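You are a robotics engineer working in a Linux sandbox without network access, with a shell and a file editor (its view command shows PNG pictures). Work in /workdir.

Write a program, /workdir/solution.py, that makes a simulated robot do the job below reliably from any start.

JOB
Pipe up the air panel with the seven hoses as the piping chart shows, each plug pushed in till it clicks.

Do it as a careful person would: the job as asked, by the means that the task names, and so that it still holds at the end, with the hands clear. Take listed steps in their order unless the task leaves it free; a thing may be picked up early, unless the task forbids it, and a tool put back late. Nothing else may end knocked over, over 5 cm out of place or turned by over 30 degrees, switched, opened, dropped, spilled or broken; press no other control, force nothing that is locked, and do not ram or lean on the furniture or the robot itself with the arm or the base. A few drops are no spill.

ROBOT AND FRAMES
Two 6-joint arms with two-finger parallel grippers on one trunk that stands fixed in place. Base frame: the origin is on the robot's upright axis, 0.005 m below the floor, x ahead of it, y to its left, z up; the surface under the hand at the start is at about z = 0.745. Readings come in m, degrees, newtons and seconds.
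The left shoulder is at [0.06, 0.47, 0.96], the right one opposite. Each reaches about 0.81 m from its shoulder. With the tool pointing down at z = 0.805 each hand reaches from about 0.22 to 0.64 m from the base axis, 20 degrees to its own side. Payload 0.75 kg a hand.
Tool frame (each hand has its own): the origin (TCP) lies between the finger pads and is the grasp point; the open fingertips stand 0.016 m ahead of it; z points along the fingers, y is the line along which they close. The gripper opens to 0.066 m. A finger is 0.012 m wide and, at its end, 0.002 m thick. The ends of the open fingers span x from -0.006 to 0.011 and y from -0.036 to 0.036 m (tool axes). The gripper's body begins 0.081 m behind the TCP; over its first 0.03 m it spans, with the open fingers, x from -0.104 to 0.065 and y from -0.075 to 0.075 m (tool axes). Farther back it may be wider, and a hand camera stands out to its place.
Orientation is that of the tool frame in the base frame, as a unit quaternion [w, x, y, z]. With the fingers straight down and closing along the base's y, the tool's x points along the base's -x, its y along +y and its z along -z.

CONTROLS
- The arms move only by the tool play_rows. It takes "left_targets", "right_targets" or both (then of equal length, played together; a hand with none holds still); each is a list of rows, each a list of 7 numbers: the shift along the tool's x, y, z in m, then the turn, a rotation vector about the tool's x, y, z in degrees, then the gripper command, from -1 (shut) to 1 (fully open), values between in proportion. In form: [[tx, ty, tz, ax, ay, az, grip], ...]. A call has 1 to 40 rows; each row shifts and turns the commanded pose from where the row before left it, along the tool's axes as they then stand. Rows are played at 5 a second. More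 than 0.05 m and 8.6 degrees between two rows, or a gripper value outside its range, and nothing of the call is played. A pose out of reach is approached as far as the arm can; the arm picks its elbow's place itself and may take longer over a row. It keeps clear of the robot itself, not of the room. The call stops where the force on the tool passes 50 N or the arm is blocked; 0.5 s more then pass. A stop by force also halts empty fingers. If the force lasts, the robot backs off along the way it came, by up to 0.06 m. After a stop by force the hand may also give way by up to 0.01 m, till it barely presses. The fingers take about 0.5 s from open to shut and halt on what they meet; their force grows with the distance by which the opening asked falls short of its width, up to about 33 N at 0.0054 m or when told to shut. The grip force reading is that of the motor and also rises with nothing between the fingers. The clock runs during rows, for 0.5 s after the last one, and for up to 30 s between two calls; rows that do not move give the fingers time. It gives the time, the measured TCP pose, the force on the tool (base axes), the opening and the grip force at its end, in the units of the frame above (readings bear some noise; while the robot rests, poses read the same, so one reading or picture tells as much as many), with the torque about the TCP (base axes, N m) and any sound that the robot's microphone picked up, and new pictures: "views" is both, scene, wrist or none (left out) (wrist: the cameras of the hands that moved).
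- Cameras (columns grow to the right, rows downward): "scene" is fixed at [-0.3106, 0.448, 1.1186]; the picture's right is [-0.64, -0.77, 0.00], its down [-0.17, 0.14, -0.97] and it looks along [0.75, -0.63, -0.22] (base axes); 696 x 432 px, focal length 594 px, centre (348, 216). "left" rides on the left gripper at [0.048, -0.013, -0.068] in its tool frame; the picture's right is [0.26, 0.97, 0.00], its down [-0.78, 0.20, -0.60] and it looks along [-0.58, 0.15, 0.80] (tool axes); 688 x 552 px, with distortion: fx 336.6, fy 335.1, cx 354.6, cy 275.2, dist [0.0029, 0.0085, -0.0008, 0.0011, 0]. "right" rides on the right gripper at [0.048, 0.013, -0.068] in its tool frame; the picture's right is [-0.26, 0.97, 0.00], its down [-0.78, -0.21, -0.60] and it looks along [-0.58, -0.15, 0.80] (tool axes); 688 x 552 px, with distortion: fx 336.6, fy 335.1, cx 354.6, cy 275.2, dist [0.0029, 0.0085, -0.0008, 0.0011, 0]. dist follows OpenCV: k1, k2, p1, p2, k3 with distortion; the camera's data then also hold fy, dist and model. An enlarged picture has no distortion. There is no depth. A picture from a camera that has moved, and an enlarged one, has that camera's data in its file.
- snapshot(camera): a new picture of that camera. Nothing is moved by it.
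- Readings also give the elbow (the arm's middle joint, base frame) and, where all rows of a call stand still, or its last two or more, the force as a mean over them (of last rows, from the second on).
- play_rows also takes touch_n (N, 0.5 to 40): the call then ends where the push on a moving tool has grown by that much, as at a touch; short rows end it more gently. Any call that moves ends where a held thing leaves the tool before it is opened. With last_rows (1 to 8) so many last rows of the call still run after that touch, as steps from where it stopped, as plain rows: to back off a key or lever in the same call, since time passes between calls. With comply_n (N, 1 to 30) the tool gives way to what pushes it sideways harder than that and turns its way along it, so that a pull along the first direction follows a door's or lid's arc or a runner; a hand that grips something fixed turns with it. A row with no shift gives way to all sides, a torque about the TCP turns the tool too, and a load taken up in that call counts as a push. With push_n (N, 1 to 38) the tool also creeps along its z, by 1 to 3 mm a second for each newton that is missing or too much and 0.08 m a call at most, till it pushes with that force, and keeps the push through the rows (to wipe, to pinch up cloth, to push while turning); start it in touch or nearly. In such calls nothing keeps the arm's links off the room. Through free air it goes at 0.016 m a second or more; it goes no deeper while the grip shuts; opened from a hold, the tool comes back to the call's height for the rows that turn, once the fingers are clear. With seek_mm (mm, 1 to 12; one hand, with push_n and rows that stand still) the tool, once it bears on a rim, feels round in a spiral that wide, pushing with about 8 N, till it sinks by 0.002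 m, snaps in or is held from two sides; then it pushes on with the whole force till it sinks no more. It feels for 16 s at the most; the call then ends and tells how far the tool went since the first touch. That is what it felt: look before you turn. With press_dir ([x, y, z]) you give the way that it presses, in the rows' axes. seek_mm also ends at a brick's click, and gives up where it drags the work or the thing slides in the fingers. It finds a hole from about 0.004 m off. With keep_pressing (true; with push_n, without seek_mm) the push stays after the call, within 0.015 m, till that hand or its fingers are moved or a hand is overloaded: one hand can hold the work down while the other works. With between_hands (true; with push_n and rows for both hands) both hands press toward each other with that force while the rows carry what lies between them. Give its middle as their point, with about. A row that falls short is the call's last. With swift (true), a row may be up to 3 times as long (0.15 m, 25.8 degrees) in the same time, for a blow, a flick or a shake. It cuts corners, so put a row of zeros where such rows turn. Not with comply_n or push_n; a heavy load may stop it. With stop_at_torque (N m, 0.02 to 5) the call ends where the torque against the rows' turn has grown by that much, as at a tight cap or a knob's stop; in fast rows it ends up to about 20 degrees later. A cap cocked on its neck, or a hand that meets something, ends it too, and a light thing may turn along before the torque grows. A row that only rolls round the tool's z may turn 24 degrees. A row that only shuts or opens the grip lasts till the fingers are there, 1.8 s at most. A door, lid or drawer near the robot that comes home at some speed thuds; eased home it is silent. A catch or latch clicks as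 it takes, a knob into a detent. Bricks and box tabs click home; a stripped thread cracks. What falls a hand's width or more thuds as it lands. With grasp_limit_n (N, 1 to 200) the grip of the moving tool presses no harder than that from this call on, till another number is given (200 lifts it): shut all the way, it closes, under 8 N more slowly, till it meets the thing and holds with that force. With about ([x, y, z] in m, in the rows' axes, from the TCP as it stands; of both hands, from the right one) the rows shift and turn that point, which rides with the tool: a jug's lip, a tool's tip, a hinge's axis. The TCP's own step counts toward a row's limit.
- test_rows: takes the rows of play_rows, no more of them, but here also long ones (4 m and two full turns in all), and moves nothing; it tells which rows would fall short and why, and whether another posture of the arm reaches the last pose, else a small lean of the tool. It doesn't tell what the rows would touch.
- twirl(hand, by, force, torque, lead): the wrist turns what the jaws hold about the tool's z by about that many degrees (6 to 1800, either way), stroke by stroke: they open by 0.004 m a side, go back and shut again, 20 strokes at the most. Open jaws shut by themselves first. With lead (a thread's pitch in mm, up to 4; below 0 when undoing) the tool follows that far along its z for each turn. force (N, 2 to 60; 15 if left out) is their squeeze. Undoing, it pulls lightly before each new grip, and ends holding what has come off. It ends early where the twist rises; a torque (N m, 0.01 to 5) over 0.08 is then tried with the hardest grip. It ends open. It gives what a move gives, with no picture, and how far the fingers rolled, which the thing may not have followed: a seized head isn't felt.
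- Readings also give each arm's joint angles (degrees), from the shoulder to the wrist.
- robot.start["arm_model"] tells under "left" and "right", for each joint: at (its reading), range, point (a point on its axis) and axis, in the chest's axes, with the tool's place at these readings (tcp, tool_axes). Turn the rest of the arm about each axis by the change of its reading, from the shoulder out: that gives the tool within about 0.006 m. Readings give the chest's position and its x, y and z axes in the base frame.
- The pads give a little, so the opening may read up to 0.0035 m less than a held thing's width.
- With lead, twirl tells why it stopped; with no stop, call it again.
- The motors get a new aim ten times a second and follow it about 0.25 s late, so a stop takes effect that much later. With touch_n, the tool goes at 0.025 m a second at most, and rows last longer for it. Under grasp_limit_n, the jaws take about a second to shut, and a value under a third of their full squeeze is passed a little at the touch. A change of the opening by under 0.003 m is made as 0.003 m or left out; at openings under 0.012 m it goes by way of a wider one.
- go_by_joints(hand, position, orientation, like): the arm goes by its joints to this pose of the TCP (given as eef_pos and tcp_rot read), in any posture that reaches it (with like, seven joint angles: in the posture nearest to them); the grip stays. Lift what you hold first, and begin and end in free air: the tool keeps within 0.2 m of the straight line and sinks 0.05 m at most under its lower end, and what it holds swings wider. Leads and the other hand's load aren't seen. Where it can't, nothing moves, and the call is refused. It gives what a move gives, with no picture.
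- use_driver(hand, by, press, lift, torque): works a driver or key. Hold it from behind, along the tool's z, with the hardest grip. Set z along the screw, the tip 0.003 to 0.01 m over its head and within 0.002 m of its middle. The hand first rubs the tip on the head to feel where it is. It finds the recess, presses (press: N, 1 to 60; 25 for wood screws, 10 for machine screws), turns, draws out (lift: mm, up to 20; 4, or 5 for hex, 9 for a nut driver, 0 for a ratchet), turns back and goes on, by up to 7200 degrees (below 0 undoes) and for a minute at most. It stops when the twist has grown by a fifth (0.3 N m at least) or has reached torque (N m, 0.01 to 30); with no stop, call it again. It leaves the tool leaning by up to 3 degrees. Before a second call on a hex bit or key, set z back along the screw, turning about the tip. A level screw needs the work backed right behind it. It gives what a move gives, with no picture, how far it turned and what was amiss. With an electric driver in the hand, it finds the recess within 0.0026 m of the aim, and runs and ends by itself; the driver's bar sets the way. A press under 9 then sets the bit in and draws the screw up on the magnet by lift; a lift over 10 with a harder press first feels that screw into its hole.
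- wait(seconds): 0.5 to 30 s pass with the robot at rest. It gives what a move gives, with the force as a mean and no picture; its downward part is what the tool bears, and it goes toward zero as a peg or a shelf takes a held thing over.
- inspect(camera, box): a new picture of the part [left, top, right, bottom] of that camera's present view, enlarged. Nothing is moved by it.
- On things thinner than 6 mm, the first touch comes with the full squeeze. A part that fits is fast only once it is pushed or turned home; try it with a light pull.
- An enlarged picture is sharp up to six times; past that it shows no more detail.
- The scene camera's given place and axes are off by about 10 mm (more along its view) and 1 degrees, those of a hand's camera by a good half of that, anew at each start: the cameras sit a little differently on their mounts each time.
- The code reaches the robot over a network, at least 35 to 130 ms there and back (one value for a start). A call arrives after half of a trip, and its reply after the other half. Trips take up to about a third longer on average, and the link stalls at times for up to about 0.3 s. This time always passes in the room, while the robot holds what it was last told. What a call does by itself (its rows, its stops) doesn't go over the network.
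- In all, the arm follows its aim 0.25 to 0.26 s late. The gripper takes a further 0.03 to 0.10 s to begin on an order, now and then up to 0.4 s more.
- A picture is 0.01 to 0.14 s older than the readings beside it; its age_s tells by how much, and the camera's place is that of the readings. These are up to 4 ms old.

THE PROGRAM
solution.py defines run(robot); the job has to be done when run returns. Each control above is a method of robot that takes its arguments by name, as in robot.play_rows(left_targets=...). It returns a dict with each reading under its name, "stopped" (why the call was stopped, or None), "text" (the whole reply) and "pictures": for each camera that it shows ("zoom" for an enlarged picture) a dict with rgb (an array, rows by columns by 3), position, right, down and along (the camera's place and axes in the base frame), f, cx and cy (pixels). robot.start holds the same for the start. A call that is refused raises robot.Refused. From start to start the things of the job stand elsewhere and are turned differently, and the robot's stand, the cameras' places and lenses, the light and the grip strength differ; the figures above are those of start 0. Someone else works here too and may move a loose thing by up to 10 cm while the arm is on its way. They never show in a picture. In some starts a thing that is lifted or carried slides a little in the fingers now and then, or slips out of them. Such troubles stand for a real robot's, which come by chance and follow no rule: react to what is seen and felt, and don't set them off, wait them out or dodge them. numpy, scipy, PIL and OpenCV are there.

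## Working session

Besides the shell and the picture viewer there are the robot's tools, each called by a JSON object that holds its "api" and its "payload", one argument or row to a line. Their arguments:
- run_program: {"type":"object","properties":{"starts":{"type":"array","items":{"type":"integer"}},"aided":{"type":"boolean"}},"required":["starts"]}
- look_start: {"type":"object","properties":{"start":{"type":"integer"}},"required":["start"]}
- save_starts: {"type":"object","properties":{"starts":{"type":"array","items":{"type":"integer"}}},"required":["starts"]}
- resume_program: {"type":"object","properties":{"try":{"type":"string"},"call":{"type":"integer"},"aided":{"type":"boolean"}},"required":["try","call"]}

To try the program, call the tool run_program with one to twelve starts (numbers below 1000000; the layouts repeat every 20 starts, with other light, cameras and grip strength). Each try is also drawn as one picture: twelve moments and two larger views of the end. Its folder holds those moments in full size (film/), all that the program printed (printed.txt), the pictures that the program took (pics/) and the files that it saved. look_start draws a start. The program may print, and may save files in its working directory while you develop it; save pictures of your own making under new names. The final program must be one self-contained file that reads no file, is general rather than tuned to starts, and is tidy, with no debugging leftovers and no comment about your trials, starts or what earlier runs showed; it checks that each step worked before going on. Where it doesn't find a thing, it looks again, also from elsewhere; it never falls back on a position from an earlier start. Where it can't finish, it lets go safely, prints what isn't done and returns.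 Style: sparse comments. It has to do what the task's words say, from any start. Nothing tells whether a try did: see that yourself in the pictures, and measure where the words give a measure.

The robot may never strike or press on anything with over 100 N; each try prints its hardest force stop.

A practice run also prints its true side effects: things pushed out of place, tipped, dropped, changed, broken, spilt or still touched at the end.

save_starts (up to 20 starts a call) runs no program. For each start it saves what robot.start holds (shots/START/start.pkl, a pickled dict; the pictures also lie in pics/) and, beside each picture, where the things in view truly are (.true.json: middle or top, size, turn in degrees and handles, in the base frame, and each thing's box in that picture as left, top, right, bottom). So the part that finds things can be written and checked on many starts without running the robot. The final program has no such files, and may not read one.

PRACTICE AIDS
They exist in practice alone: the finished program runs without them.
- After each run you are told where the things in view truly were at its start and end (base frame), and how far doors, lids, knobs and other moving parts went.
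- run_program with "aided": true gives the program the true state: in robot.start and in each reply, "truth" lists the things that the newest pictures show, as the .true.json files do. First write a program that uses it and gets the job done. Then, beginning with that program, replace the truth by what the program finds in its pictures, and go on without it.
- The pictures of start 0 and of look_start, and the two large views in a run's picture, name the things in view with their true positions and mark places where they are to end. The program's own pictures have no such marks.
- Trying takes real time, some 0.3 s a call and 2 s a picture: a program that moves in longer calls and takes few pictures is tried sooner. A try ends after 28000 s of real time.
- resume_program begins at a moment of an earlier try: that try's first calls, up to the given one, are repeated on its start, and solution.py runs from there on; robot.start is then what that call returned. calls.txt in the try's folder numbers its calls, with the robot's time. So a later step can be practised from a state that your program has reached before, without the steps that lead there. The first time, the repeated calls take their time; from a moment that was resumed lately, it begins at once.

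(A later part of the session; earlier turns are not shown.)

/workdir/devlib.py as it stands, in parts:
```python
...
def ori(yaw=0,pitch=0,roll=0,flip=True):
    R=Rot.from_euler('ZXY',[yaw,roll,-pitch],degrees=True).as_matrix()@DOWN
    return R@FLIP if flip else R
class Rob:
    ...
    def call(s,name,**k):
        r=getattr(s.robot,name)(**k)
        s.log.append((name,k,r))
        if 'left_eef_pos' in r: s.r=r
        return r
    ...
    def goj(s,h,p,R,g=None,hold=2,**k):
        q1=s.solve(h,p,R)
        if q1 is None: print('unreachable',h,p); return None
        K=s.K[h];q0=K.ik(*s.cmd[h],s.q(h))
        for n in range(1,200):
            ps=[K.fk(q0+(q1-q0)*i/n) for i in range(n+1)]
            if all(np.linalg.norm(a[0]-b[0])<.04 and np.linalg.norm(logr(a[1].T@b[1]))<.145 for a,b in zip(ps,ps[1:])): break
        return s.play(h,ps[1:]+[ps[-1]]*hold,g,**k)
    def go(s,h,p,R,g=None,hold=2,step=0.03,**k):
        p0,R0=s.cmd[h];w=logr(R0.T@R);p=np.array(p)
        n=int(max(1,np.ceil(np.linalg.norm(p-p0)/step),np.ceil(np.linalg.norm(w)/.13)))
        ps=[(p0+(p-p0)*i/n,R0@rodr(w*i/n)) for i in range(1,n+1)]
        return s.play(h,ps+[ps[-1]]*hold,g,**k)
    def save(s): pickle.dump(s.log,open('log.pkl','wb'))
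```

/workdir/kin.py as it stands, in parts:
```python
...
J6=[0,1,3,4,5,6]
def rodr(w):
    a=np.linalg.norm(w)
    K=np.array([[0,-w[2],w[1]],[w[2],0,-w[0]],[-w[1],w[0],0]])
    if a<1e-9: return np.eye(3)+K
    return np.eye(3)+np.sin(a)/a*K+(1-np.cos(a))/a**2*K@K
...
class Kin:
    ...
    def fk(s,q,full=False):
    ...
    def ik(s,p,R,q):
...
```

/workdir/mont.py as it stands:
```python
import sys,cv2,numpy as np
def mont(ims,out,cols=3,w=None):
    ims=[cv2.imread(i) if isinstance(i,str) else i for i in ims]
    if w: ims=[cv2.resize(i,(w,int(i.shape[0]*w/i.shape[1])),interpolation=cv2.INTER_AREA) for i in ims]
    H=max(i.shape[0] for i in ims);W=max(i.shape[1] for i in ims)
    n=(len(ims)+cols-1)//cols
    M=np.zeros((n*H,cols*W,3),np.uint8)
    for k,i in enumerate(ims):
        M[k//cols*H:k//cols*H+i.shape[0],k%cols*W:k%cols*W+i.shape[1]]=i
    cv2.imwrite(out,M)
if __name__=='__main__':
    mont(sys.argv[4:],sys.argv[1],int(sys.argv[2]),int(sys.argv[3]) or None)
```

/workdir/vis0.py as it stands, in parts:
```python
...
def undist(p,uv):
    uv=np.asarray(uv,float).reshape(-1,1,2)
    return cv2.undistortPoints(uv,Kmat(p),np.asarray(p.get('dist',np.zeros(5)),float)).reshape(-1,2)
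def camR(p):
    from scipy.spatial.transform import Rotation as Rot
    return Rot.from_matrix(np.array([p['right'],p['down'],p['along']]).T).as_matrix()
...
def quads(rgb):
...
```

```bash
cd /workdir; cat > an5.py <<'EOF'
import pickle,sys,numpy as np,json
from kin import *
from vis0 import *
from scipy.optimize import least_squares
np.set_printoptions(suppress=True,linewidth=220,precision=2)
views,x0=pickle.load(open('tmp/ba.pkl','rb'))
CO=np.array([[1,1],[1,-1],[-1,-1],[-1,1]])*.5
LY=np.array([4.3,-52,-89.7,-127.5,-176.8,-214.8,-267.3,-305.5,-365.9,-404.3,-442.6,-480.9,-536,-634.7])/1000
LZ=np.array([5.7,0,0,0,0,0,0,0,1.9,1.9,1.9,1.9,8,8])/1000
P=np.c_[0*LY,LY,LZ][:,None,:]+np.c_[CO*[.01227,.02837],np.zeros(4)]
init={0:(0.535,0.183,-1,1.03),3:(0.568,0.228,3,1.0),10:(0.591,0.188,0.5,1.0),13:(0.575,0.428,1.3,0.98)}
def gtorque(K,q):
    p,R,J,A,Pt=K.fk(q,True)
    ms=[(0.8,1,Pt[1]+.65*(Pt[2]-Pt[1])),(.73,2,Pt[2]+.6*(Pt[4]-Pt[2])),(.8,5,p+R@[-.008,0,-.11])]
    return np.array([sum(A[j]@np.cross(c-Pt[j],[0,0,-9.81*m]) for m,l,c in ms if l>=j) for j in range(6)])
mode=sys.argv[1]
for st in init:
    s0=pickle.load(open(f'shots/{st}/start.pkl','rb'))
    K={h:Kin(s0,h) for h in ('left','right')}
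    M={}
    vs=[v for v in views if v['st']==st and v['rms']<.5]
    for h in K:
        p=s0['pictures'][h];M[h]=(K[h].R0.T@(p['position']-K[h].p0),K[h].R0.T@camR(p))
    for v in vs:
        h=v['h'];R=camR(v['p'])@M[h][1].T;p=v['p']['position']-R@M[h][0]
        v['q']=K[h].ik(p,R,np.radians(v['r'][h+'_joint angles'])[J6]);v['tau']=gtorque(K[h],v['q'])
        v['lag']=K[h].ik(*v['cmd'],v['q'])-v['q']
    # per arm: offs6, comp6, cam6, intr4, base6, back6
    sig=np.r_[[.04]*6,[.01]*3,[.02]*3,[.006]*3,[.012]*3,.02,.01,.01,.3,[.003]*3,[.005]*3,[.005]*6]
    if 'b' not in mode: sig[22:28]=1e-7
    if 'k' not in mode: sig[28:34]=1e-7
    if 'i' not in mode: sig[18:21]=1e-7
    NA=34
    def res(x,vs=vs):
        Rp=rodr([0,0,x[3]]);PW=(P*x[4])@Rp.T+x[:3];out=[]
        for v in vs:
            h=v['h'];a=x[5:5+NA] if h=='left' else x[5+NA:]
            p,R=K[h].fk(v['q']+a[:6]+a[6:12]*v['tau']+a[28:34]*np.tanh(v['lag']/.003))
            B=rodr(a[25:28]);p=K[h].pt[0]+B@(p-K[h].pt[0])+a[22:25];R=B@R
            c=p+R@(M[h][0]+a[12:15]);Rc=R@rodr(a[15:18])@M[h][1]
            X=(PW[v['ids']]-c)@Rc;n=X[...,:2]/X[...,2:]*(1+a[18])+a[19:21]
            u=np.roll(n,1,1)-n;b=np.roll(n,-1,1)-n
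            n=n-(u/np.linalg.norm(u,axis=-1,keepdims=True)+b/np.linalg.norm(b,axis=-1,keepdims=True))*a[21]/336
            out.append(((n-v['n'])*336).ravel())
        return out
    x0_,y0,yaw,sc=init[st]
    x=np.r_[x0_,y0,.785,np.radians(yaw),sc,np.zeros(2*NA)]
    s=least_squares(lambda x:np.r_[np.concatenate(res(x)),x[5:]/np.r_[sig,sig]],x,x_scale=np.r_[[.01]*5,sig,sig],max_nfev=15)
    x=s.x;r=res(x)
    th=json.load(open(f'shots/{st}/pics/000_left.true.json'))['things']
    print('start',st,'panel',x[:3]*1000,np.degrees(x[3]),x[4],'rms',np.sqrt(np.mean(np.concatenate(r)**2)),[t['foot_top_z'] for t in th if 'size' in t][0])
    print(np.array([np.sqrt(np.mean(a**2)) for a in r]).round(1))
    for a in x[5:].reshape(2,-1):
        print(' off',np.degrees(a[:6]),'comp',np.degrees(a[6:12]),'cam',a[12:15]*1000,np.degrees(a[15:18]),'\n    intr',a[18:22]*[100,336,336,1],'base',a[22:25]*1000,np.degrees(a[25:28]),'back',np.degrees(a[28:]))
EOF
time python an5.py - ; python an5.py bki
```

```text
start 0 panel [528.95 159.19 790.57] -1.2416776637112157 1.0446806250690777 rms 0.5111238840403183 [0.745, 0.759]
[0.6 0.5 0.6 0.5 0.5 0.5 0.5 1.1 0.6 0.6 0.6 0.7 0.3 0.8 0.7 0.7 0.6 0.4 0.6 0.7 0.6 0.9 0.5 0.3 0.5 0.4 0.6 0.3 0.8 0.3 0.6 0.3 0.4 0.6 0.3 0.5 0.3 0.5 0.6 0.4 0.4 0.3 0.3 0.4 0.5 0.5 0.3 0.4 0.3 0.3 0.2 0.2 0.2]
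 off [ 0.02  0.16 -0.63  1.73 -1.19 -1.23] comp [-0.   -0.02  0.15 -0.4  -0.36  0.51] cam [-8.63 -2.99  7.99] [-0.27  0.39  0.17] 
    intr [-0.    0.   -0.    0.23] base [-0. -0. -0.] [-0.  0. -0.] back [-0. -0. -0. -0. -0.  0.]
 off [-1.35 -0.15  0.16  1.51  2.14 -2.51] comp [-0.    0.01 -0.01  0.01 -0.01 -0.21] cam [ 3.04 -0.18 -2.64] [ 0.22  0.1  -0.22] 
    intr [ 0.    0.   -0.    0.13] base [0. 0. 0.] [-0. -0. -0.] back [ 0. -0.  0.  0. -0. -0.]
start 3 panel [583.13 211.66 781.01] 1.5935288299521497 1.04193172666245 rms 0.5785770296070594 [0.736, 0.75]
[0.3 0.6 0.4 0.5 0.5 0.5 0.6 0.8 0.6 1.2 0.5 0.5 0.4 0.6 0.6 0.4 0.5 0.4 0.5 0.7 0.5 0.6 0.5 0.8 0.8 0.7 0.7 0.4 0.7 0.5 0.5 0.4 0.6 0.5 0.8 0.7 0.5 0.6 0.9 0.5 0.4 0.5 0.4 0.5 0.5]
 off [ 0.55  0.7  -1.   -1.18 -1.75  1.22] comp [ 0.   -0.04  0.1   0.14  0.07  0.83] cam [ 3.78 -1.71  0.46] [-0.32 -0.23 -0.1 ] 
    intr [-0.    0.   -0.    0.12] base [-0.  0. -0.] [-0.  0. -0.] back [-0.  0. -0. -0.  0. -0.]
 off [-0.85 -0.68  0.79  1.87 -2.13  0.09] comp [-0.    0.06 -0.07  0.38 -0.35  2.31] cam [-5.73 -0.05  0.66] [ 0.09 -0.14 -0.01] 
    intr [ 0.    0.   -0.    0.15] base [ 0. -0.  0.] [-0. -0. -0.] back [ 0.  0. -0. -0.  0. -0.]
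start 10 panel [588.61 192.05 787.45] 0.7924163393179454 1.0070523850850914 rms 0.5237316635364829 [0.747, 0.76]
[0.4 0.8 0.3 0.4 0.9 0.3 0.3 0.6 0.3 0.4 0.7 0.4 0.6 0.5 0.4 0.8 0.4 0.7 0.7 0.4 0.4 0.8 0.3 0.6 0.3 0.5 0.5 0.7 0.6 0.5 0.5 0.6 0.3]
 off [-0.27  0.4  -0.49  0.46  0.46  1.21] comp [ 0.   -0.    0.08  0.25 -0.    0.29] cam [  0.51  -6.36 -12.95] [-0.07  0.68 -0.04] 
    intr [-0.    0.   -0.    0.19] base [ 0. -0. -0.] [-0.  0.  0.] back [-0. -0.  0. -0. -0.  0.]
 off [ 0.68  0.43 -0.14 -1.68 -0.39  1.18] comp [ 0.   -0.01  0.04  0.18  0.05  0.49] cam [-2.94 -0.55  1.95] [-0.11 -0.    0.1 ] 
    intr [ 0.   -0.    0.    0.17] base [-0.  0.  0.] [-0. -0.  0.] back [0. 0. 0. 0. 0. 0.]
start 13 panel [559.79 422.28 780.43] 2.6898398979287985 0.9674815819540956 rms 0.389720338357171 [0.731, 0.747]
[0.3 0.5 0.4 0.3 0.4 0.4 0.3 0.2 0.5 0.4 0.4 0.4 0.2 0.3 0.2 0.7 0.2 0.3 0.4 0.3 0.5 0.3 0.4 0.6 0.3 0.4 0.4 0.3 0.3 0.6 0.2 0.3 0.5 0.3 0.5 0.3 0.3 0.6 0.4 0.5 0.3 0.4 0.6 0.3 0.5 0.4 0.6 0.3]
 off [ 0.53 -0.57 -0.11 -0.83  0.85  1.96] comp [ 0.    0.02 -0.02  0.15 -0.03 -0.53] cam [-5.25 -0.58  2.66] [-0.75 -0.32 -0.15] 
    intr [ 0.   -0.   -0.    0.12] base [-0.  0. -0.] [-0. -0. -0.] back [-0. -0.  0.  0. -0. -0.]
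 off [-0.87 -0.87  0.13  2.01  1.95 -3.13] comp [-0.    0.03  0.01 -0.06 -0.21  1.39] cam [  5.1    6.47 -12.55] [ 0.39  0.   -0.34] 
    intr [-0.    0.   -0.    0.15] base [ 0. -0.  0.] [-0.  0. -0.] back [ 0.  0. -0.  0. -0. -0.]
start 0 panel [526.74 159.96 788.63] -1.0047769211893984 1.0432846902812551 rms 0.41029272746840484 [0.745, 0.759]
[0.6 0.3 0.6 0.3 0.5 0.4 0.3 0.8 0.4 0.4 0.5 0.3 0.3 0.4 0.4 0.5 0.5 0.3 0.5 0.4 0.5 0.6 0.5 0.2 0.4 0.3 0.5 0.3 0.8 0.3 0.4 0.3 0.2 0.5 0.2 0.4 0.3 0.4 0.6 0.4 0.4 0.3 0.3 0.4 0.5 0.5 0.3 0.4 0.2 0.2 0.2 0.2 0.2]
 off [-0.13  2.53 -1.16  1.77 -1.21 -1.24] comp [ 0.   -0.05  0.2  -0.14 -0.45  0.25] cam [-8.5  -2.86  5.41] [-0.19  0.44  0.17] 
    intr [ 0.69 -0.12  0.71  0.19] base [-0.1   0.26  2.34] [-1.47 -0.4   0.  ] back [-0.01 -0.02 -0.02 -0.01 -0.02  0.04]
 off [-1.14 -0.27  0.    1.5   2.1  -2.51] comp [ 0.    0.01  0.05 -0.05 -0.09 -1.16] cam [ 3.1  -0.   -2.71] [ 0.25  0.16 -0.22] 
    intr [ 0.23  0.02 -0.31  0.14] base [ 0.1  -0.26 -2.34] [-0.09 -0.   -0.02] back [-0.    0.    0.   -0.   -0.03 -0.03]
start 3 panel [581.75 214.31 779.67] 2.0090241108087556 1.0435164499448688 rms 0.436024211696107 [0.736, 0.75]
[0.5 0.5 0.3 0.4 0.4 0.5 0.4 0.7 0.4 0.4 0.3 0.3 0.3 0.3 0.4 0.3 0.3 0.3 0.3 0.4 0.4 0.4 0.6 0.5 0.4 0.4 0.6 0.3 0.3 0.4 0.6 0.3 0.5 0.3 0.5 0.2 0.3 0.5 0.9 0.5 0.5 0.4 0.5 0.5 0.5]
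 off [ 0.33  1.83 -1.28 -1.19 -1.66  1.25] comp [-0.   -0.06  0.11  0.18 -0.17 -0.03] cam [ 3.89 -1.52 -1.05] [-0.17 -0.14 -0.11] 
    intr [ 0.24 -0.46 -0.83  0.08] base [-0.1   1.34 -0.58] [-0.94 -0.09 -0.01] back [-0.   -0.01 -0.01 -0.02  0.01 -0.01]
 off [-0.58 -0.24  0.44  2.03 -2.33  0.05] comp [ 0.   -0.01 -0.02  0.32  0.17 -0.17] cam [-6.51  0.12  3.8 ] [ 0.11  0.24 -0.02] 
    intr [-0.25 -0.2  -2.3   0.18] base [ 0.1  -1.34  0.58] [-0.53 -0.16 -0.01] back [ 0.    0.03  0.02  0.02  0.02 -0.04]
start 10 panel [587.67 192.55 789.83] 1.0312303551189719 1.0073723296456902 rms 0.3681244788981491 [0.747, 0.76]
[0.5 0.6 0.2 0.4 0.6 0.2 0.3 0.5 0.3 0.2 0.1 0.2 0.4 0.3 0.3 0.6 0.4 0.4 0.5 0.2 0.2 0.4 0.3 0.4 0.4 0.3 0.3 0.2 0.4 0.3 0.4 0.5 0.5]
 off [-0.4   1.12 -0.84  0.46  0.59  1.24] comp [-0.   -0.02  0.14 -0.2  -0.52  0.24] cam [  0.71  -6.14 -15.81] [-0.03  0.67 -0.05] 
    intr [ 0.1  -0.11 -0.06  0.16] base [ 0.12 -0.65 -0.08] [-0.58 -0.13  0.01] back [-0.01 -0.02 -0.03 -0.05 -0.06 -0.01]
 off [ 0.77 -0.68  0.56 -1.66 -0.52  1.24] comp [-0.    0.01 -0.03  0.24  0.23  0.55] cam [-3.25 -0.64  2.97] [-0.01  0.03  0.11] 
    intr [ 0.12 -0.88  0.55  0.2 ] base [-0.12  0.65  0.08] [-0.72 -0.11  0.01] back [-0.02  0.02  0.03  0.05 -0.02  0.  ]
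start 13 panel [560.09 422.31 774.99] 2.64063462684801 0.9691970471152196 rms 0.31904806583744927 [0.731, 0.747]
[0.3 0.4 0.2 0.2 0.5 0.5 0.2 0.2 0.2 0.3 0.4 0.3 0.3 0.3 0.2 0.5 0.1 0.3 0.2 0.2 0.4 0.2 0.4 0.4 0.4 0.2 0.3 0.3 0.2 0.4 0.2 0.3 0.3 0.2 0.3 0.3 0.2 0.4 0.3 0.5 0.3 0.3 0.4 0.3 0.5 0.3 0.6 0.4]
 off [ 0.65  0.96 -0.84 -0.78  0.65  1.99] comp [ 0.   -0.04  0.07  0.23  0.04 -0.17] cam [-4.13 -0.37  4.01] [-0.65 -0.37 -0.16] 
    intr [ 0.03 -0.1  -1.11  0.11] base [-0.15  2.75  0.61] [-0.47 -0.06 -0.01] back [-0.01 -0.    0.01  0.01  0.    0.01]
 off [-0.78  0.15 -0.2   2.07  1.87 -3.11] comp [ 0.   -0.01  0.02  0.07  0.01  0.7 ] cam [  4.78   5.99 -10.98] [ 0.29  0.11 -0.33] 
    intr [-0.39 -0.15 -0.84  0.14] base [ 0.15 -2.75 -0.61] [ 0.26  0.1  -0.01] back [ 0.01 -0.01 -0.01  0.04  0.    0.01]
real	0m10.860s
user	0m12.778s
sys	0m0.055s
```

```bash
cd /workdir; cat > solution.py <<'EOF'
import sys; sys.path.insert(0,'/workdir')
from devlib import *
from vis0 import camR
LY=np.array([4.3,-52,-89.7,-127.5,-176.8,-214.8,-267.3,-305.5,-365.9,-404.3,-442.6,-480.9,-536,-634.7])/1000
def run(robot):
    b=Rob(robot)
    Rp=rodr([0,0,np.radians(-1.1)]);tp=np.array([.528,.1595,.789])
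    def zoom(h,X,z):
        p=b.r['pictures'][h];v=(X-p['position'])@camR(p);u=v[:2]/v[2]*p['f']+[p['cx'],p['cy']]
        w=np.array([344,276])/z;u=np.clip(u,w,np.array([688,552])-w)
        b.call('inspect',camera=h,box=[int(a) for a in (*(u-w),*(u+w))])
    for h,sg,ids in (('left',1,range(0,5)),('right',-1,range(4,14))):
        b.goj(h,[0.38,sg*.25,0.95],ori(0,10,0,False))
        for i in ids:
            X=tp+Rp@np.array([-.018,LY[i],-.02])*1.044
            if b.goj(h,X+[-.06,0,.05],ori(0,15,0,False),views='wrist'): zoom(h,X,2)
        b.goj(h,[0.42,sg*.2,0.95],ori(0,10,0,False))
        b.goj(h,[0.45,sg*.2,0.95],ori(0,20))
        for i in ids:
            X=tp+Rp@np.array([-.018,LY[i],-.02])*1.044
            if b.goj(h,X+[-.025,0,.035],ori(0,28),views='wrist'): zoom(h,X+[.012,0,.01],2)
            if b.goj(h,X+[-.025,0.02*(-1)**i,.06],ori(0,25,20*(-1)**i),views='wrist'): zoom(h,X+[.012,0,.01],2)
        if h=='left':
            for p,R in (([.40,.137,.80],ori(8,25)),([.40,.137,.785],ori(8,10)),([.40,.137,.79],ori(60,20))):
                b.goj(h,p,R,views='wrist');zoom(h,np.array([.406,.137,.752]),2.5)
        b.goj(h,[0.36,sg*.3,0.85],ori(0,0))
        for g in (1,0.2,-0.4):
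            b.go(h,*b.cmd[h],g=g,hold=4,views='wrist')
            b.call('inspect',camera=h,box=[200,100,520,356] if h=='left' else [190,100,510,356])
        b.goj(h,[0.40,sg*0.4,1.0],ori(0,0),g=1)
    b.goj('left',[0.36,0.08,0.83],ori(0,0))
    for y in (-60,-90,-120):
        if b.goj('right',[0.36-0.15*np.cos(np.radians(y)),0.08+0.15*np.sin(np.radians(y)),0.9],ori(-y,20,0,False),views='both'): zoom('right',np.array([.36,.08,.85]),2.5)
    b.save()
EOF
```

```text
(no output)
```

{"api": "run_program", "payload": {
  "starts": [0]
}}

```text
start 0: the program ran to its end; ended at 171 s after 127 calls; force stops 0; side effects: none; picture: runs/005_start0/film.png
truly, at the start (base frame, m): blue hose middle [0.36, -0.168, 0.748]; blue plug middle [0.478, -0.146, 0.752], turned -102.0 degrees; blue plug middle [0.469, -0.238, 0.752], turned -118.0 degrees; blue hose middle [0.314, 0.054, 0.748]; blue plug middle [0.406, 0.137, 0.752], turned -82.0 degrees; blue plug middle [0.442, -0.013, 0.752], turned -110.0 degrees; yellow hose middle [0.392, 0.091, 0.748]; yellow plug middle [0.489, 0.085, 0.752], turned -104.0 degrees; yellow plug middle [0.473, 0.059, 0.752], turned -96.0 degrees; yellow hose middle [0.378, -0.426, 0.75]; yellow plug middle [0.477, -0.399, 0.752], turned -85.0 degrees; yellow plug middle [0.451, -0.426, 0.752], turned -79.0 degrees; yellow hose middle [0.361, -0.089, 0.748]; yellow plug middle [0.43, -0.04, 0.752], turned -76.0 degrees; yellow plug middle [0.459, -0.069, 0.752], turned -68.0 degrees; red hose middle [0.33, -0.517, 0.748]
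truly, at the end (base frame, m): blue hose middle [0.36, -0.168, 0.748]; blue plug middle [0.478, -0.146, 0.752], turned -102.0 degrees; blue plug middle [0.469, -0.238, 0.752], turned -118.0 degrees; blue hose middle [0.314, 0.054, 0.748]; blue plug middle [0.406, 0.137, 0.752], turned -82.0 degrees; blue plug middle [0.442, -0.013, 0.752], turned -110.0 degrees; yellow hose middle [0.392, 0.091, 0.748]; yellow plug middle [0.489, 0.085, 0.752], turned -104.0 degrees; yellow plug middle [0.473, 0.059, 0.752], turned -96.0 degrees; yellow hose middle [0.378, -0.426, 0.75]; yellow plug middle [0.477, -0.399, 0.752], turned -85.0 degrees; yellow plug middle [0.451, -0.426, 0.752], turned -79.0 degrees; yellow hose middle [0.361, -0.089, 0.748]; yellow plug middle [0.43, -0.04, 0.752], turned -76.0 degrees; yellow plug middle [0.459, -0.069, 0.752], turned -68.0 degrees; red hose middle [0.33, -0.517, 0.748]
unreachable left [ 0.48066801 -0.00468443  0.82812   ]
```

```bash
cd /workdir; P=runs/005_start0/pics; Z=($(ls $P/*_zoom.png)); echo ${#Z[@]}; python mont.py tmp/a.png 4 500 ${Z[0]} ${Z[4]} ${Z[5]} ${Z[7]} ${Z[14]} ${Z[16]} ${Z[17]} ${Z[19]} ${Z[28]} ${Z[38]} ${Z[46]} ${Z[48]} ${Z[50]} ${Z[52]} ${Z[53]} ${Z[54]}; ls $P | tail -22 | grep png
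```

```text
56
140_right.png
141_zoom.png
144_right.png
144_scene.png
145_zoom.png
146_right.png
146_scene.png
147_zoom.png
148_right.png
148_scene.png
149_zoom.png
```

View /workdir/tmp/a.png

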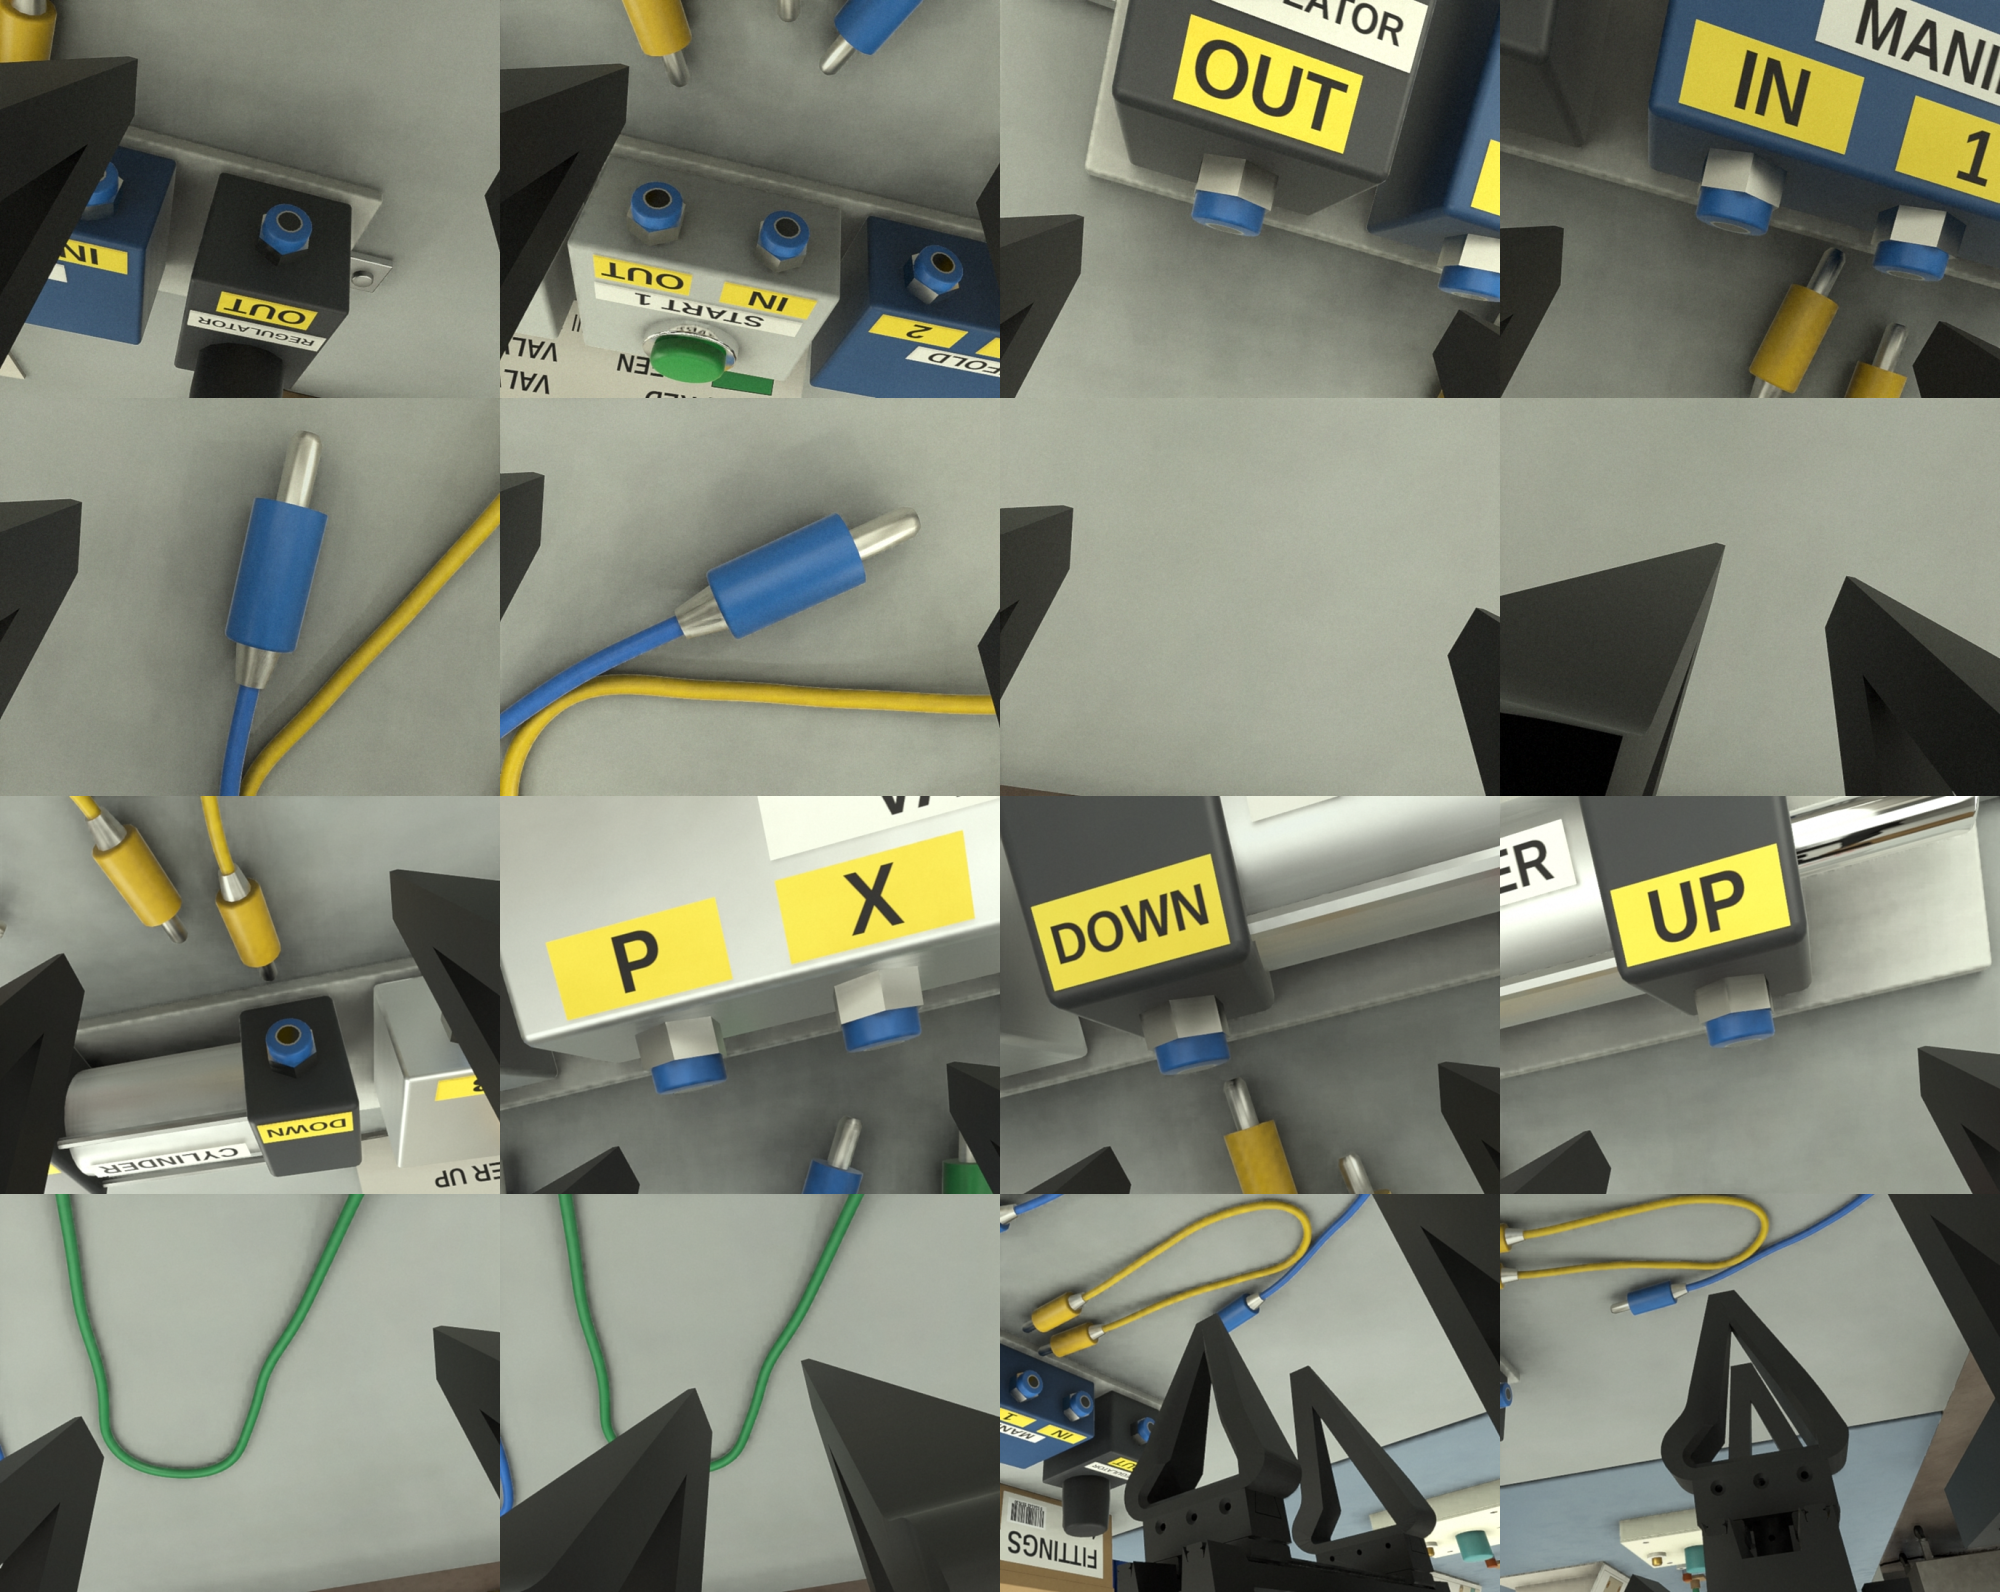

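```bash
cd /workdir; cat > an6.py <<'EOF'
import pickle,sys,numpy as np,json
from kin import *
from vis0 import *
from scipy.optimize import least_squares
np.set_printoptions(suppress=True,linewidth=220,precision=2)
CO=np.array([[1,1],[1,-1],[-1,-1],[-1,1]])*.5
LY=np.array([4.3,-52,-89.7,-127.5,-176.8,-214.8,-267.3,-305.5,-365.9,-404.3,-442.6,-480.9,-536,-634.7])/1000
LZ=np.array([5.7,0,0,0,0,0,0,0,1.9,1.9,1.9,1.9,8,8])/1000
G=np.array([0,1,1,1,2,2,2,2,3,3,3,3,4,4])
def model(m):
    z=np.array([m[14],0,m[15],m[16],m[17]])[G]
    return np.c_[0*LY,m[:14],z][:,None,:]+np.c_[CO*m[18:20],np.zeros(4)]
def gtorque(K,q):
    p,R,J,A,Pt=K.fk(q,True)
    ms=[(0.8,1,Pt[1]+.65*(Pt[2]-Pt[1])),(.73,2,Pt[2]+.6*(Pt[4]-Pt[2])),(.8,5,p+R@[-.008,0,-.11])]
    return np.array([sum(A[j]@np.cross(c-Pt[j],[0,0,-9.81*m]) for m,l,c in ms if l>=j) for j in range(6)])
m0=np.r_[LY,.0057,0,.0019,.008,.01227,.02837]
s0=pickle.load(open(f'shots/0/start.pkl','rb'))
K={h:Kin(s0,h) for h in ('left','right')}
M={}
for h in K:
    p=s0['pictures'][h];M[h]=(K[h].R0.T@(p['position']-K[h].p0),K[h].R0.T@camR(p))
vs=[]
for run in ('004','005'):
    log=pickle.load(open(f'runs/{run}_start0/log.pkl','rb'))
    for name,k,r in log:
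        if 'left_eef_pos' in r: last=r
        for h,p in r['pictures'].items():
            zoom=h=='zoom'
            if zoom: h=k['camera']
            if h=='scene': continue
            R=camR(p)@M[h][1].T;t=p['position']-R@M[h][0]
            q=K[h].ik(t,R,np.radians(last[h+'_joint angles'])[J6])
            vs.append(dict(h=h,p=p,q=q,tau=gtorque(K[h],q),Q=quads(p['rgb']),zoom=zoom,run=run,w=last[h+'_gripper_width']))
NA=22
def campose(x,v):
    h=v['h'];a=x[5:5+NA] if h=='left' else x[5+NA:5+2*NA]
    p,R=K[h].fk(v['q']+a[:6]+a[6:12]*v['tau'])
    return p+R@(M[h][0]+a[12:15]),R@rodr(a[15:18])@M[h][1],a
def world(x,P): return (P*x[4])@rodr([0,0,x[3]]).T+x[:3]
def res(x):
    PW=world(x,model(x[5+2*NA:]));out=[]
    for v in vs:
        if not len(v['ids']): continue
        c,Rc,a=campose(x,v)
        X=(PW[v['ids']]-c)@Rc;n=X[...,:2]/X[...,2:]*(1+a[18])+a[19:21]
        u=np.roll(n,1,1)-n;b=np.roll(n,-1,1)-n
        n=n-(u/np.linalg.norm(u,axis=-1,keepdims=True)+b/np.linalg.norm(b,axis=-1,keepdims=True))*a[21]/v['p']['f']
        e=(n-v['n'])*336;mean=e.mean((0,1))
        out.append(((e-mean)*(3 if v['zoom'] else 1.5)+mean*.4).ravel());v['e']=e
    return out
d=np.radians
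x=np.r_[.52895,.15919,.79057,d(-1.24),1.0447, d([0.02,0.16,-0.63,1.73,-1.19,-1.23]),d([0,-.02,.15,-.4,-.36,.5]),-.00863,-.003,.008,d([-.27,.39,.17]),0,0,0,.2, d([-1.35,-.15,.16,1.51,2.14,-2.51]),np.zeros(6),.00304,-.0002,-.0026,d([.22,.1,-.22]),0,0,0,.13,m0]
sig=np.r_[[.04]*6,[.01]*3,[.02]*3,[.006]*3,[.012]*3,.02,.01,.01,.3]
for it in range(2):
    PW=world(x,model(x[5+2*NA:]))
    for v in vs:
        c,Rc,a=campose(x,v);X=(PW-c)@Rc;n=X[...,:2]/X[...,2:];ids=[];N=[]
        for q in v['Q']:
            u=undist(v['p'],q);i=np.argmin(np.linalg.norm(n.mean(1)-u.mean(0),axis=1))
            u=u[np.linalg.norm((n[i]-n[i].mean(0))[:,None]-(u-u.mean(0)),axis=2).argmin(1)]
            e=(u-n[i])*336
            if abs(e.mean(0)).max()<10 and abs(e-e.mean(0)).max()<(2 if it==0 else 1): ids.append(i);N.append(u)
        v['ids']=np.array(ids,int);v['n']=np.array(N)
    def f(x):
        m=x[5+2*NA:]
        return np.r_[np.concatenate(res(x)),x[5:5+2*NA]/np.r_[sig,sig],(m[1]+.052)*1e6,(x[4]-1.044)*1e5]
    x=least_squares(f,x,x_scale=np.r_[[.01]*5,sig,sig,[.001]*20],max_nfev=8,loss='soft_l1').x
    r=res(x)
    print('panel',x[:3]*1000,np.degrees(x[3]),x[4],np.sqrt(np.mean(np.concatenate(r)**2)),len(r))
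    for a in x[5:5+2*NA].reshape(2,-1):
        print(' off',np.degrees(a[:6]),'comp',np.degrees(a[6:12]),'cam',a[12:15]*1000,np.degrees(a[15:18]),'intr',a[18:22]*[100,336,336,1])
    print(x[5+2*NA:]*1000,np.diff(x[5+2*NA:][:14])*1000)
print(np.array([np.r_[v['zoom'],v['e'].mean((0,1)),v['e'].std((0,1))] for v in vs if len(v['ids']) and v['run']=='005'][:40]).T)
for v in vs: v['c'],v['R'],v['a']=campose(x,v)
pickle.dump((vs,x,M),open('tmp/cal0.pkl','wb'))
EOF
time python an6.py
```

```text
panel [528.88 158.9  791.14] -1.228428001755945 1.0425518031582044 1.005364152891305 158
 off [-0.03  0.28 -0.59  1.79 -1.26 -1.26] comp [ 0.   -0.04  0.16 -0.4  -0.35  0.5 ] cam [-8.76 -2.93  8.06] [-0.26  0.39  0.17] intr [ 0.08  0.   -0.01  0.2 ]
 off [-1.34 -0.1   0.18  1.51  2.09 -2.5 ] comp [-0.    0.02 -0.04 -0.03 -0.01 -0.  ] cam [ 2.85 -0.13 -2.56] [ 0.23  0.1  -0.22] intr [-0.12  0.01 -0.03  0.13]
[   4.36  -52.    -89.73 -127.53 -176.83 -214.84 -267.34 -305.53 -365.89 -404.26 -442.57 -480.87 -536.01 -634.71    5.71   -0.05    1.9     8.01   12.28   28.47] [-56.36 -37.73 -37.8  -49.3  -38.02 -52.49 -38.19 -60.35 -38.38 -38.3  -38.3  -55.14 -98.7 ]
panel [529.03 159.26 790.99] -1.2390224956751088 1.0450711654558682 0.8035388481321518 158
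 off [-0.04  0.31 -0.58  1.81 -1.29 -1.29] comp [-0.   -0.05  0.17 -0.4  -0.33  0.5 ] cam [-8.66 -2.96  7.95] [-0.26  0.4   0.17] intr [ 0.1 -0.   0.   0.2]
 off [-1.37 -0.11  0.23  1.53  2.16 -2.52] comp [-0.   -0.   -0.03 -0.05 -0.02 -0.  ] cam [ 2.97 -0.06 -2.61] [ 0.23  0.12 -0.22] intr [-0.02  0.03  0.01  0.13]
[   4.43  -52.    -89.73 -127.56 -176.87 -214.86 -267.4  -305.56 -365.9  -404.24 -442.51 -480.8  -536.02 -634.72    5.73   -0.1     1.88    8.03   12.31   28.45] [-56.43 -37.73 -37.82 -49.31 -38.   -52.53 -38.16 -60.34 -38.35 -38.27 -38.29 -55.22 -98.7 ]
[[ 0.    0.    0.    1.    0.    1.    0.    1.    0.    1.    0.    1.    0.    1.    0.    1.    0.    1.    0.    0.    1.    0.    1.    0.    1.    0.    0.    1.    0.    1.    0.    1.    0.    1.    0.    1.
   0.    1.    0.    1.  ]
 [-0.67  0.43 -1.49 -1.67 -0.06 -0.5   0.59  0.45  1.38  1.29  2.03  1.85  2.09  2.75  4.68  4.46  0.6   0.37 -1.4  -0.48 -0.91  1.58  1.19 -1.46 -1.95 -1.16 -2.59 -3.28  0.34  0.17  0.03 -0.24  0.71  0.51  0.   -0.21
  -0.44 -0.69 -0.65 -0.86]
 [ 0.11  0.49 -0.6  -0.79 -0.15 -0.57 -0.23 -0.54  0.16 -0.23 -0.93 -1.02  1.54  1.46  1.01  0.78  0.38  0.14  0.78 -0.9  -1.27 -0.52 -0.63 -0.05 -0.43  1.05  0.98  0.71 -1.54 -1.79 -2.17 -2.4  -1.54 -1.85 -1.25 -1.55
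  -1.18 -1.43 -0.96 -1.24]
 [ 0.5   0.19  0.2   0.09  0.17  0.35  0.26  0.13  0.14  0.08  0.39  0.43  0.82  0.08  0.22  0.24  0.29  0.28  0.24  0.41  0.33  0.36  0.15  0.44  0.3   0.58  0.66  0.5   0.35  0.37  0.29  0.29  0.26  0.23  0.24  0.15
   0.17  0.2   0.13  0.21]
 [ 0.37  0.2   0.26  0.06  0.18  0.23  0.23  0.21  0.11  0.16  0.1   0.16  0.22  0.06  0.1   0.11  0.15  0.11  0.2   0.26  0.18  0.16  0.08  0.25  0.09  0.27  0.25  0.17  0.15  0.08  0.12  0.08  0.15  0.07  0.2   0.11
   0.14  0.09  0.13  0.09]]
real	0m12.669s
user	0m12.399s
sys	0m0.696s
```

```bash
cd /workdir; cat > an7.py <<'EOF'
import pickle,sys,numpy as np,copy
from kin import *
from vis0 import *
from scipy.optimize import least_squares
np.set_printoptions(suppress=True,linewidth=220,precision=2)
vs,x0,M=pickle.load(open('tmp/cal0.pkl','rb'))
CO=np.array([[1,1],[1,-1],[-1,-1],[-1,1]])*.5
G=np.array([0,1,1,1,2,2,2,2,3,3,3,3,4,4]);m=x0[49:]
P=np.c_[np.zeros(14),m[:14],np.array([m[14],0,m[15],m[16],m[17]])[G]][:,None,:]+np.c_[CO*(m[18:20]+.00005),np.zeros(4)]
s0=pickle.load(open(f'shots/0/start.pkl','rb'))
K={h:Kin(s0,h) for h in ('left','right')}
# previous joint vector -> direction of travel
for h in K:
    prev=None;dirn=np.zeros(6)
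    for v in vs:
        if v['h']!=h: continue
        if prev is not None:
            dq=v['q']-prev;dirn=np.where(abs(dq)>.005,np.sign(dq),dirn)
        v['dir']=dirn.copy();prev=v['q']
allv=[v for v in vs if len(v['ids'])]
terms={'comp':lambda v:v['tau']/[1,5,3,1,1,1],'lin':lambda v:v['q'],'sin':lambda v:np.sin(v['q']),'cos':lambda v:np.cos(v['q']),'sin2':lambda v:np.sin(2*v['q']),'cos2':lambda v:np.cos(2*v['q']),'dir':lambda v:v['dir'],'sgn':lambda v:np.tanh(v['tau']/.03)}
for hi,h in enumerate(K):
  V=[v for v in allv if v['h']==h]
  for use in (['comp'],['comp','dir'],['comp','sgn'],['comp','lin'],['comp','sin','cos'],['comp','len'],['comp','tilt'],['comp','len','tilt'],['comp','sin','cos','sin2','cos2']):
    T=[t for t in use if t in terms]
    F=np.array([[terms[t](v) for t in T] for v in V])
    def res(x):
        PW=(P*x[4])@rodr([0,0,x[3]]).T+x[:3];out=[]
        k=copy.copy(K[h]);co=x[17:17+6*len(T)].reshape(-1,6);e=x[17+6*len(T):]
        if 'len' in use:
            d=np.cumsum(e[:18].reshape(6,3),0)*.2;k.pt=k.pt+d;k.p0=k.p0+d[-1];e=e[18:]
        if 'tilt' in use:
            a=k.ax+e[:18].reshape(6,3);k.ax=a/np.linalg.norm(a,axis=1)[:,None]
        for v,f in zip(V,F):
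            p,R=k.fk(v['q']+x[5:11]+(co*f).sum(0))
            c=p+R@(M[h][0]+x[11:14]);Rc=R@rodr(x[14:17])@M[h][1]
            X=(PW[v['ids']]-c)@Rc;e_=(X[...,:2]/X[...,2:]-v['n'])*X[...,2:]*1e4
            out.append(e_.ravel()/np.sqrt(len(v['ids'])))
        return out
    a=x0[5+22*hi:]
    n=6*len(T)+18*(('len' in use)+('tilt' in use))
    x=np.r_[x0[:5],a[:6],a[12:18],np.zeros(n)]
    sig=np.r_[[.04]*6,[.01]*6,[.01]*n]
    x=least_squares(lambda x:np.r_[np.concatenate(res(x)),x[5:]/sig*2],x,x_scale=.01,max_nfev=5).x
    r=res(x)
    print(h,use,'rms mm',round(np.sqrt(np.mean([np.sum(a**2)/4 for a in r]))/10,3),np.degrees(x[17:]))
EOF
time python an7.py
```

```text
left ['comp'] rms mm 0.311 [-0.   -0.02 -0.02 -0.29 -0.22 -0.49]
left ['comp', 'dir'] rms mm 0.296 [-0.   -0.02  0.03 -0.43 -0.41 -0.39 -0.   -0.01 -0.01  0.01 -0.01  0.04]
left ['comp', 'sgn'] rms mm 0.31 [ 0.   -0.02 -0.   -0.22 -0.24  0.04 -0.   -0.03  0.01 -0.01  0.01 -0.05]
left ['comp', 'lin'] rms mm 0.286 [-0.   -0.13  0.16 -0.1  -0.2  -0.36  0.08  0.35  0.26  0.08  0.15  0.01]
left ['comp', 'sin', 'cos'] rms mm 0.269 [-0.   -0.39  0.14  0.01 -0.1  -0.2  -0.32  0.42  0.26  0.09 -0.01  0.07 -0.5  -0.39 -0.18  0.47 -0.21 -0.05]
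left ['comp', 'len'] rms mm 0.282 [ 0.   -0.17  0.07 -0.2  -0.26 -0.25  0.   -0.    0.   -0.56  0.65  0.   -0.53  0.61 -0.83 -0.46  0.52 -0.04 -0.34  0.6   0.04 -0.    0.11 -0.05]
left ['comp', 'tilt'] rms mm 0.288 [ 0.   -0.08  0.1  -0.24 -0.38 -0.33 -0.3  -0.29  0.    0.2  -0.31 -0.51  0.17 -0.26 -0.54  0.18  0.12  0.    0.1  -0.14  0.11 -0.27  0.2   0.01]
left ['comp', 'len', 'tilt'] rms mm 0.271 [-0.   -0.18  0.13 -0.17 -0.28 -0.47  0.   -0.   -0.   -0.45  0.91  0.01 -0.32  0.71 -0.81 -0.22  0.57 -0.07 -0.29  0.52  0.02  0.06  0.01 -0.06 -0.55  0.08  0.01  0.11 -0.17 -0.5   0.05 -0.08 -0.52 -0.01 -0.01  0.03
 -0.02  0.03  0.02 -0.11  0.14  0.  ]
left ['comp', 'sin', 'cos', 'sin2', 'cos2'] rms mm 0.26 [ 0.   -0.38  0.18  0.   -0.11 -0.48  0.11  0.54  0.06 -0.52  0.2   0.04 -0.19 -0.49 -0.12 -0.06  0.08 -0.02 -0.2  -0.06  0.02  0.29 -0.12 -0.    0.11  0.15 -0.05  0.25  0.01  0.05]
right ['comp'] rms mm 0.394 [-0.    0.07 -0.05 -0.11 -0.14 -0.11]
right ['comp', 'dir'] rms mm 0.39 [-0.    0.05 -0.04 -0.08 -0.18 -0.03 -0.01  0.    0.01  0.   -0.    0.  ]
right ['comp', 'sgn'] rms mm 0.393 [ 0.    0.06 -0.05 -0.06 -0.18  0.02 -0.   -0.01  0.02 -0.01  0.01 -0.01]
right ['comp', 'lin'] rms mm 0.379 [ 0.    0.16 -0.25  0.09  0.08  0.57 -0.1  -0.16 -0.09  0.06  0.08  0.02]
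right ['comp', 'sin', 'cos'] rms mm 0.36 [ 0.    0.22 -0.37  0.03  0.1   0.56 -0.37 -0.53 -0.16  0.1   0.24  0.05 -0.1   0.03  0.31  0.07  0.16  0.03]
right ['comp', 'len'] rms mm 0.367 [-0.    0.15 -0.2   0.02  0.05  0.29  0.   -0.   -0.    0.16  0.   -0.   -0.37 -0.13 -3.42 -1.62 -0.43  0.39 -1.66 -0.37  0.11  0.08  0.06  0.08]
right ['comp', 'tilt'] rms mm 0.366 [-0.    0.15 -0.16  0.09  0.2   0.39  0.28  0.05 -0.   -0.25 -0.06  0.07 -0.24 -0.06  0.09 -0.01  0.   -0.1  -0.2  -0.05  0.25 -0.23  0.19  0.  ]
right ['comp', 'len', 'tilt'] rms mm 0.352 [ 0.    0.18 -0.17  0.1   0.19  0.42  0.    0.    0.    0.12 -0.05 -0.   -0.33 -0.15 -3.17 -1.46 -0.44  0.24 -1.47 -0.43  0.13  0.13 -0.04  0.07  0.31  0.05 -0.   -0.06 -0.02  0.08 -0.06 -0.02  0.1   0.04 -0.18 -0.03
 -0.03 -0.01  0.12 -0.01  0.11 -0.  ]
right ['comp', 'sin', 'cos', 'sin2', 'cos2'] rms mm 0.341 [ 0.    0.27 -0.42 -0.02  0.08  0.91 -0.81 -1.45 -0.33  0.2  -0.1   0.05  0.56  0.14  0.32 -0.25 -0.46 -0.01  0.11  0.29  0.   -0.08  0.23 -0.01 -0.37 -0.29 -0.03  0.1   0.13  0.02]
real	0m27.943s
user	0m34.821s
sys	0m0.132s
```

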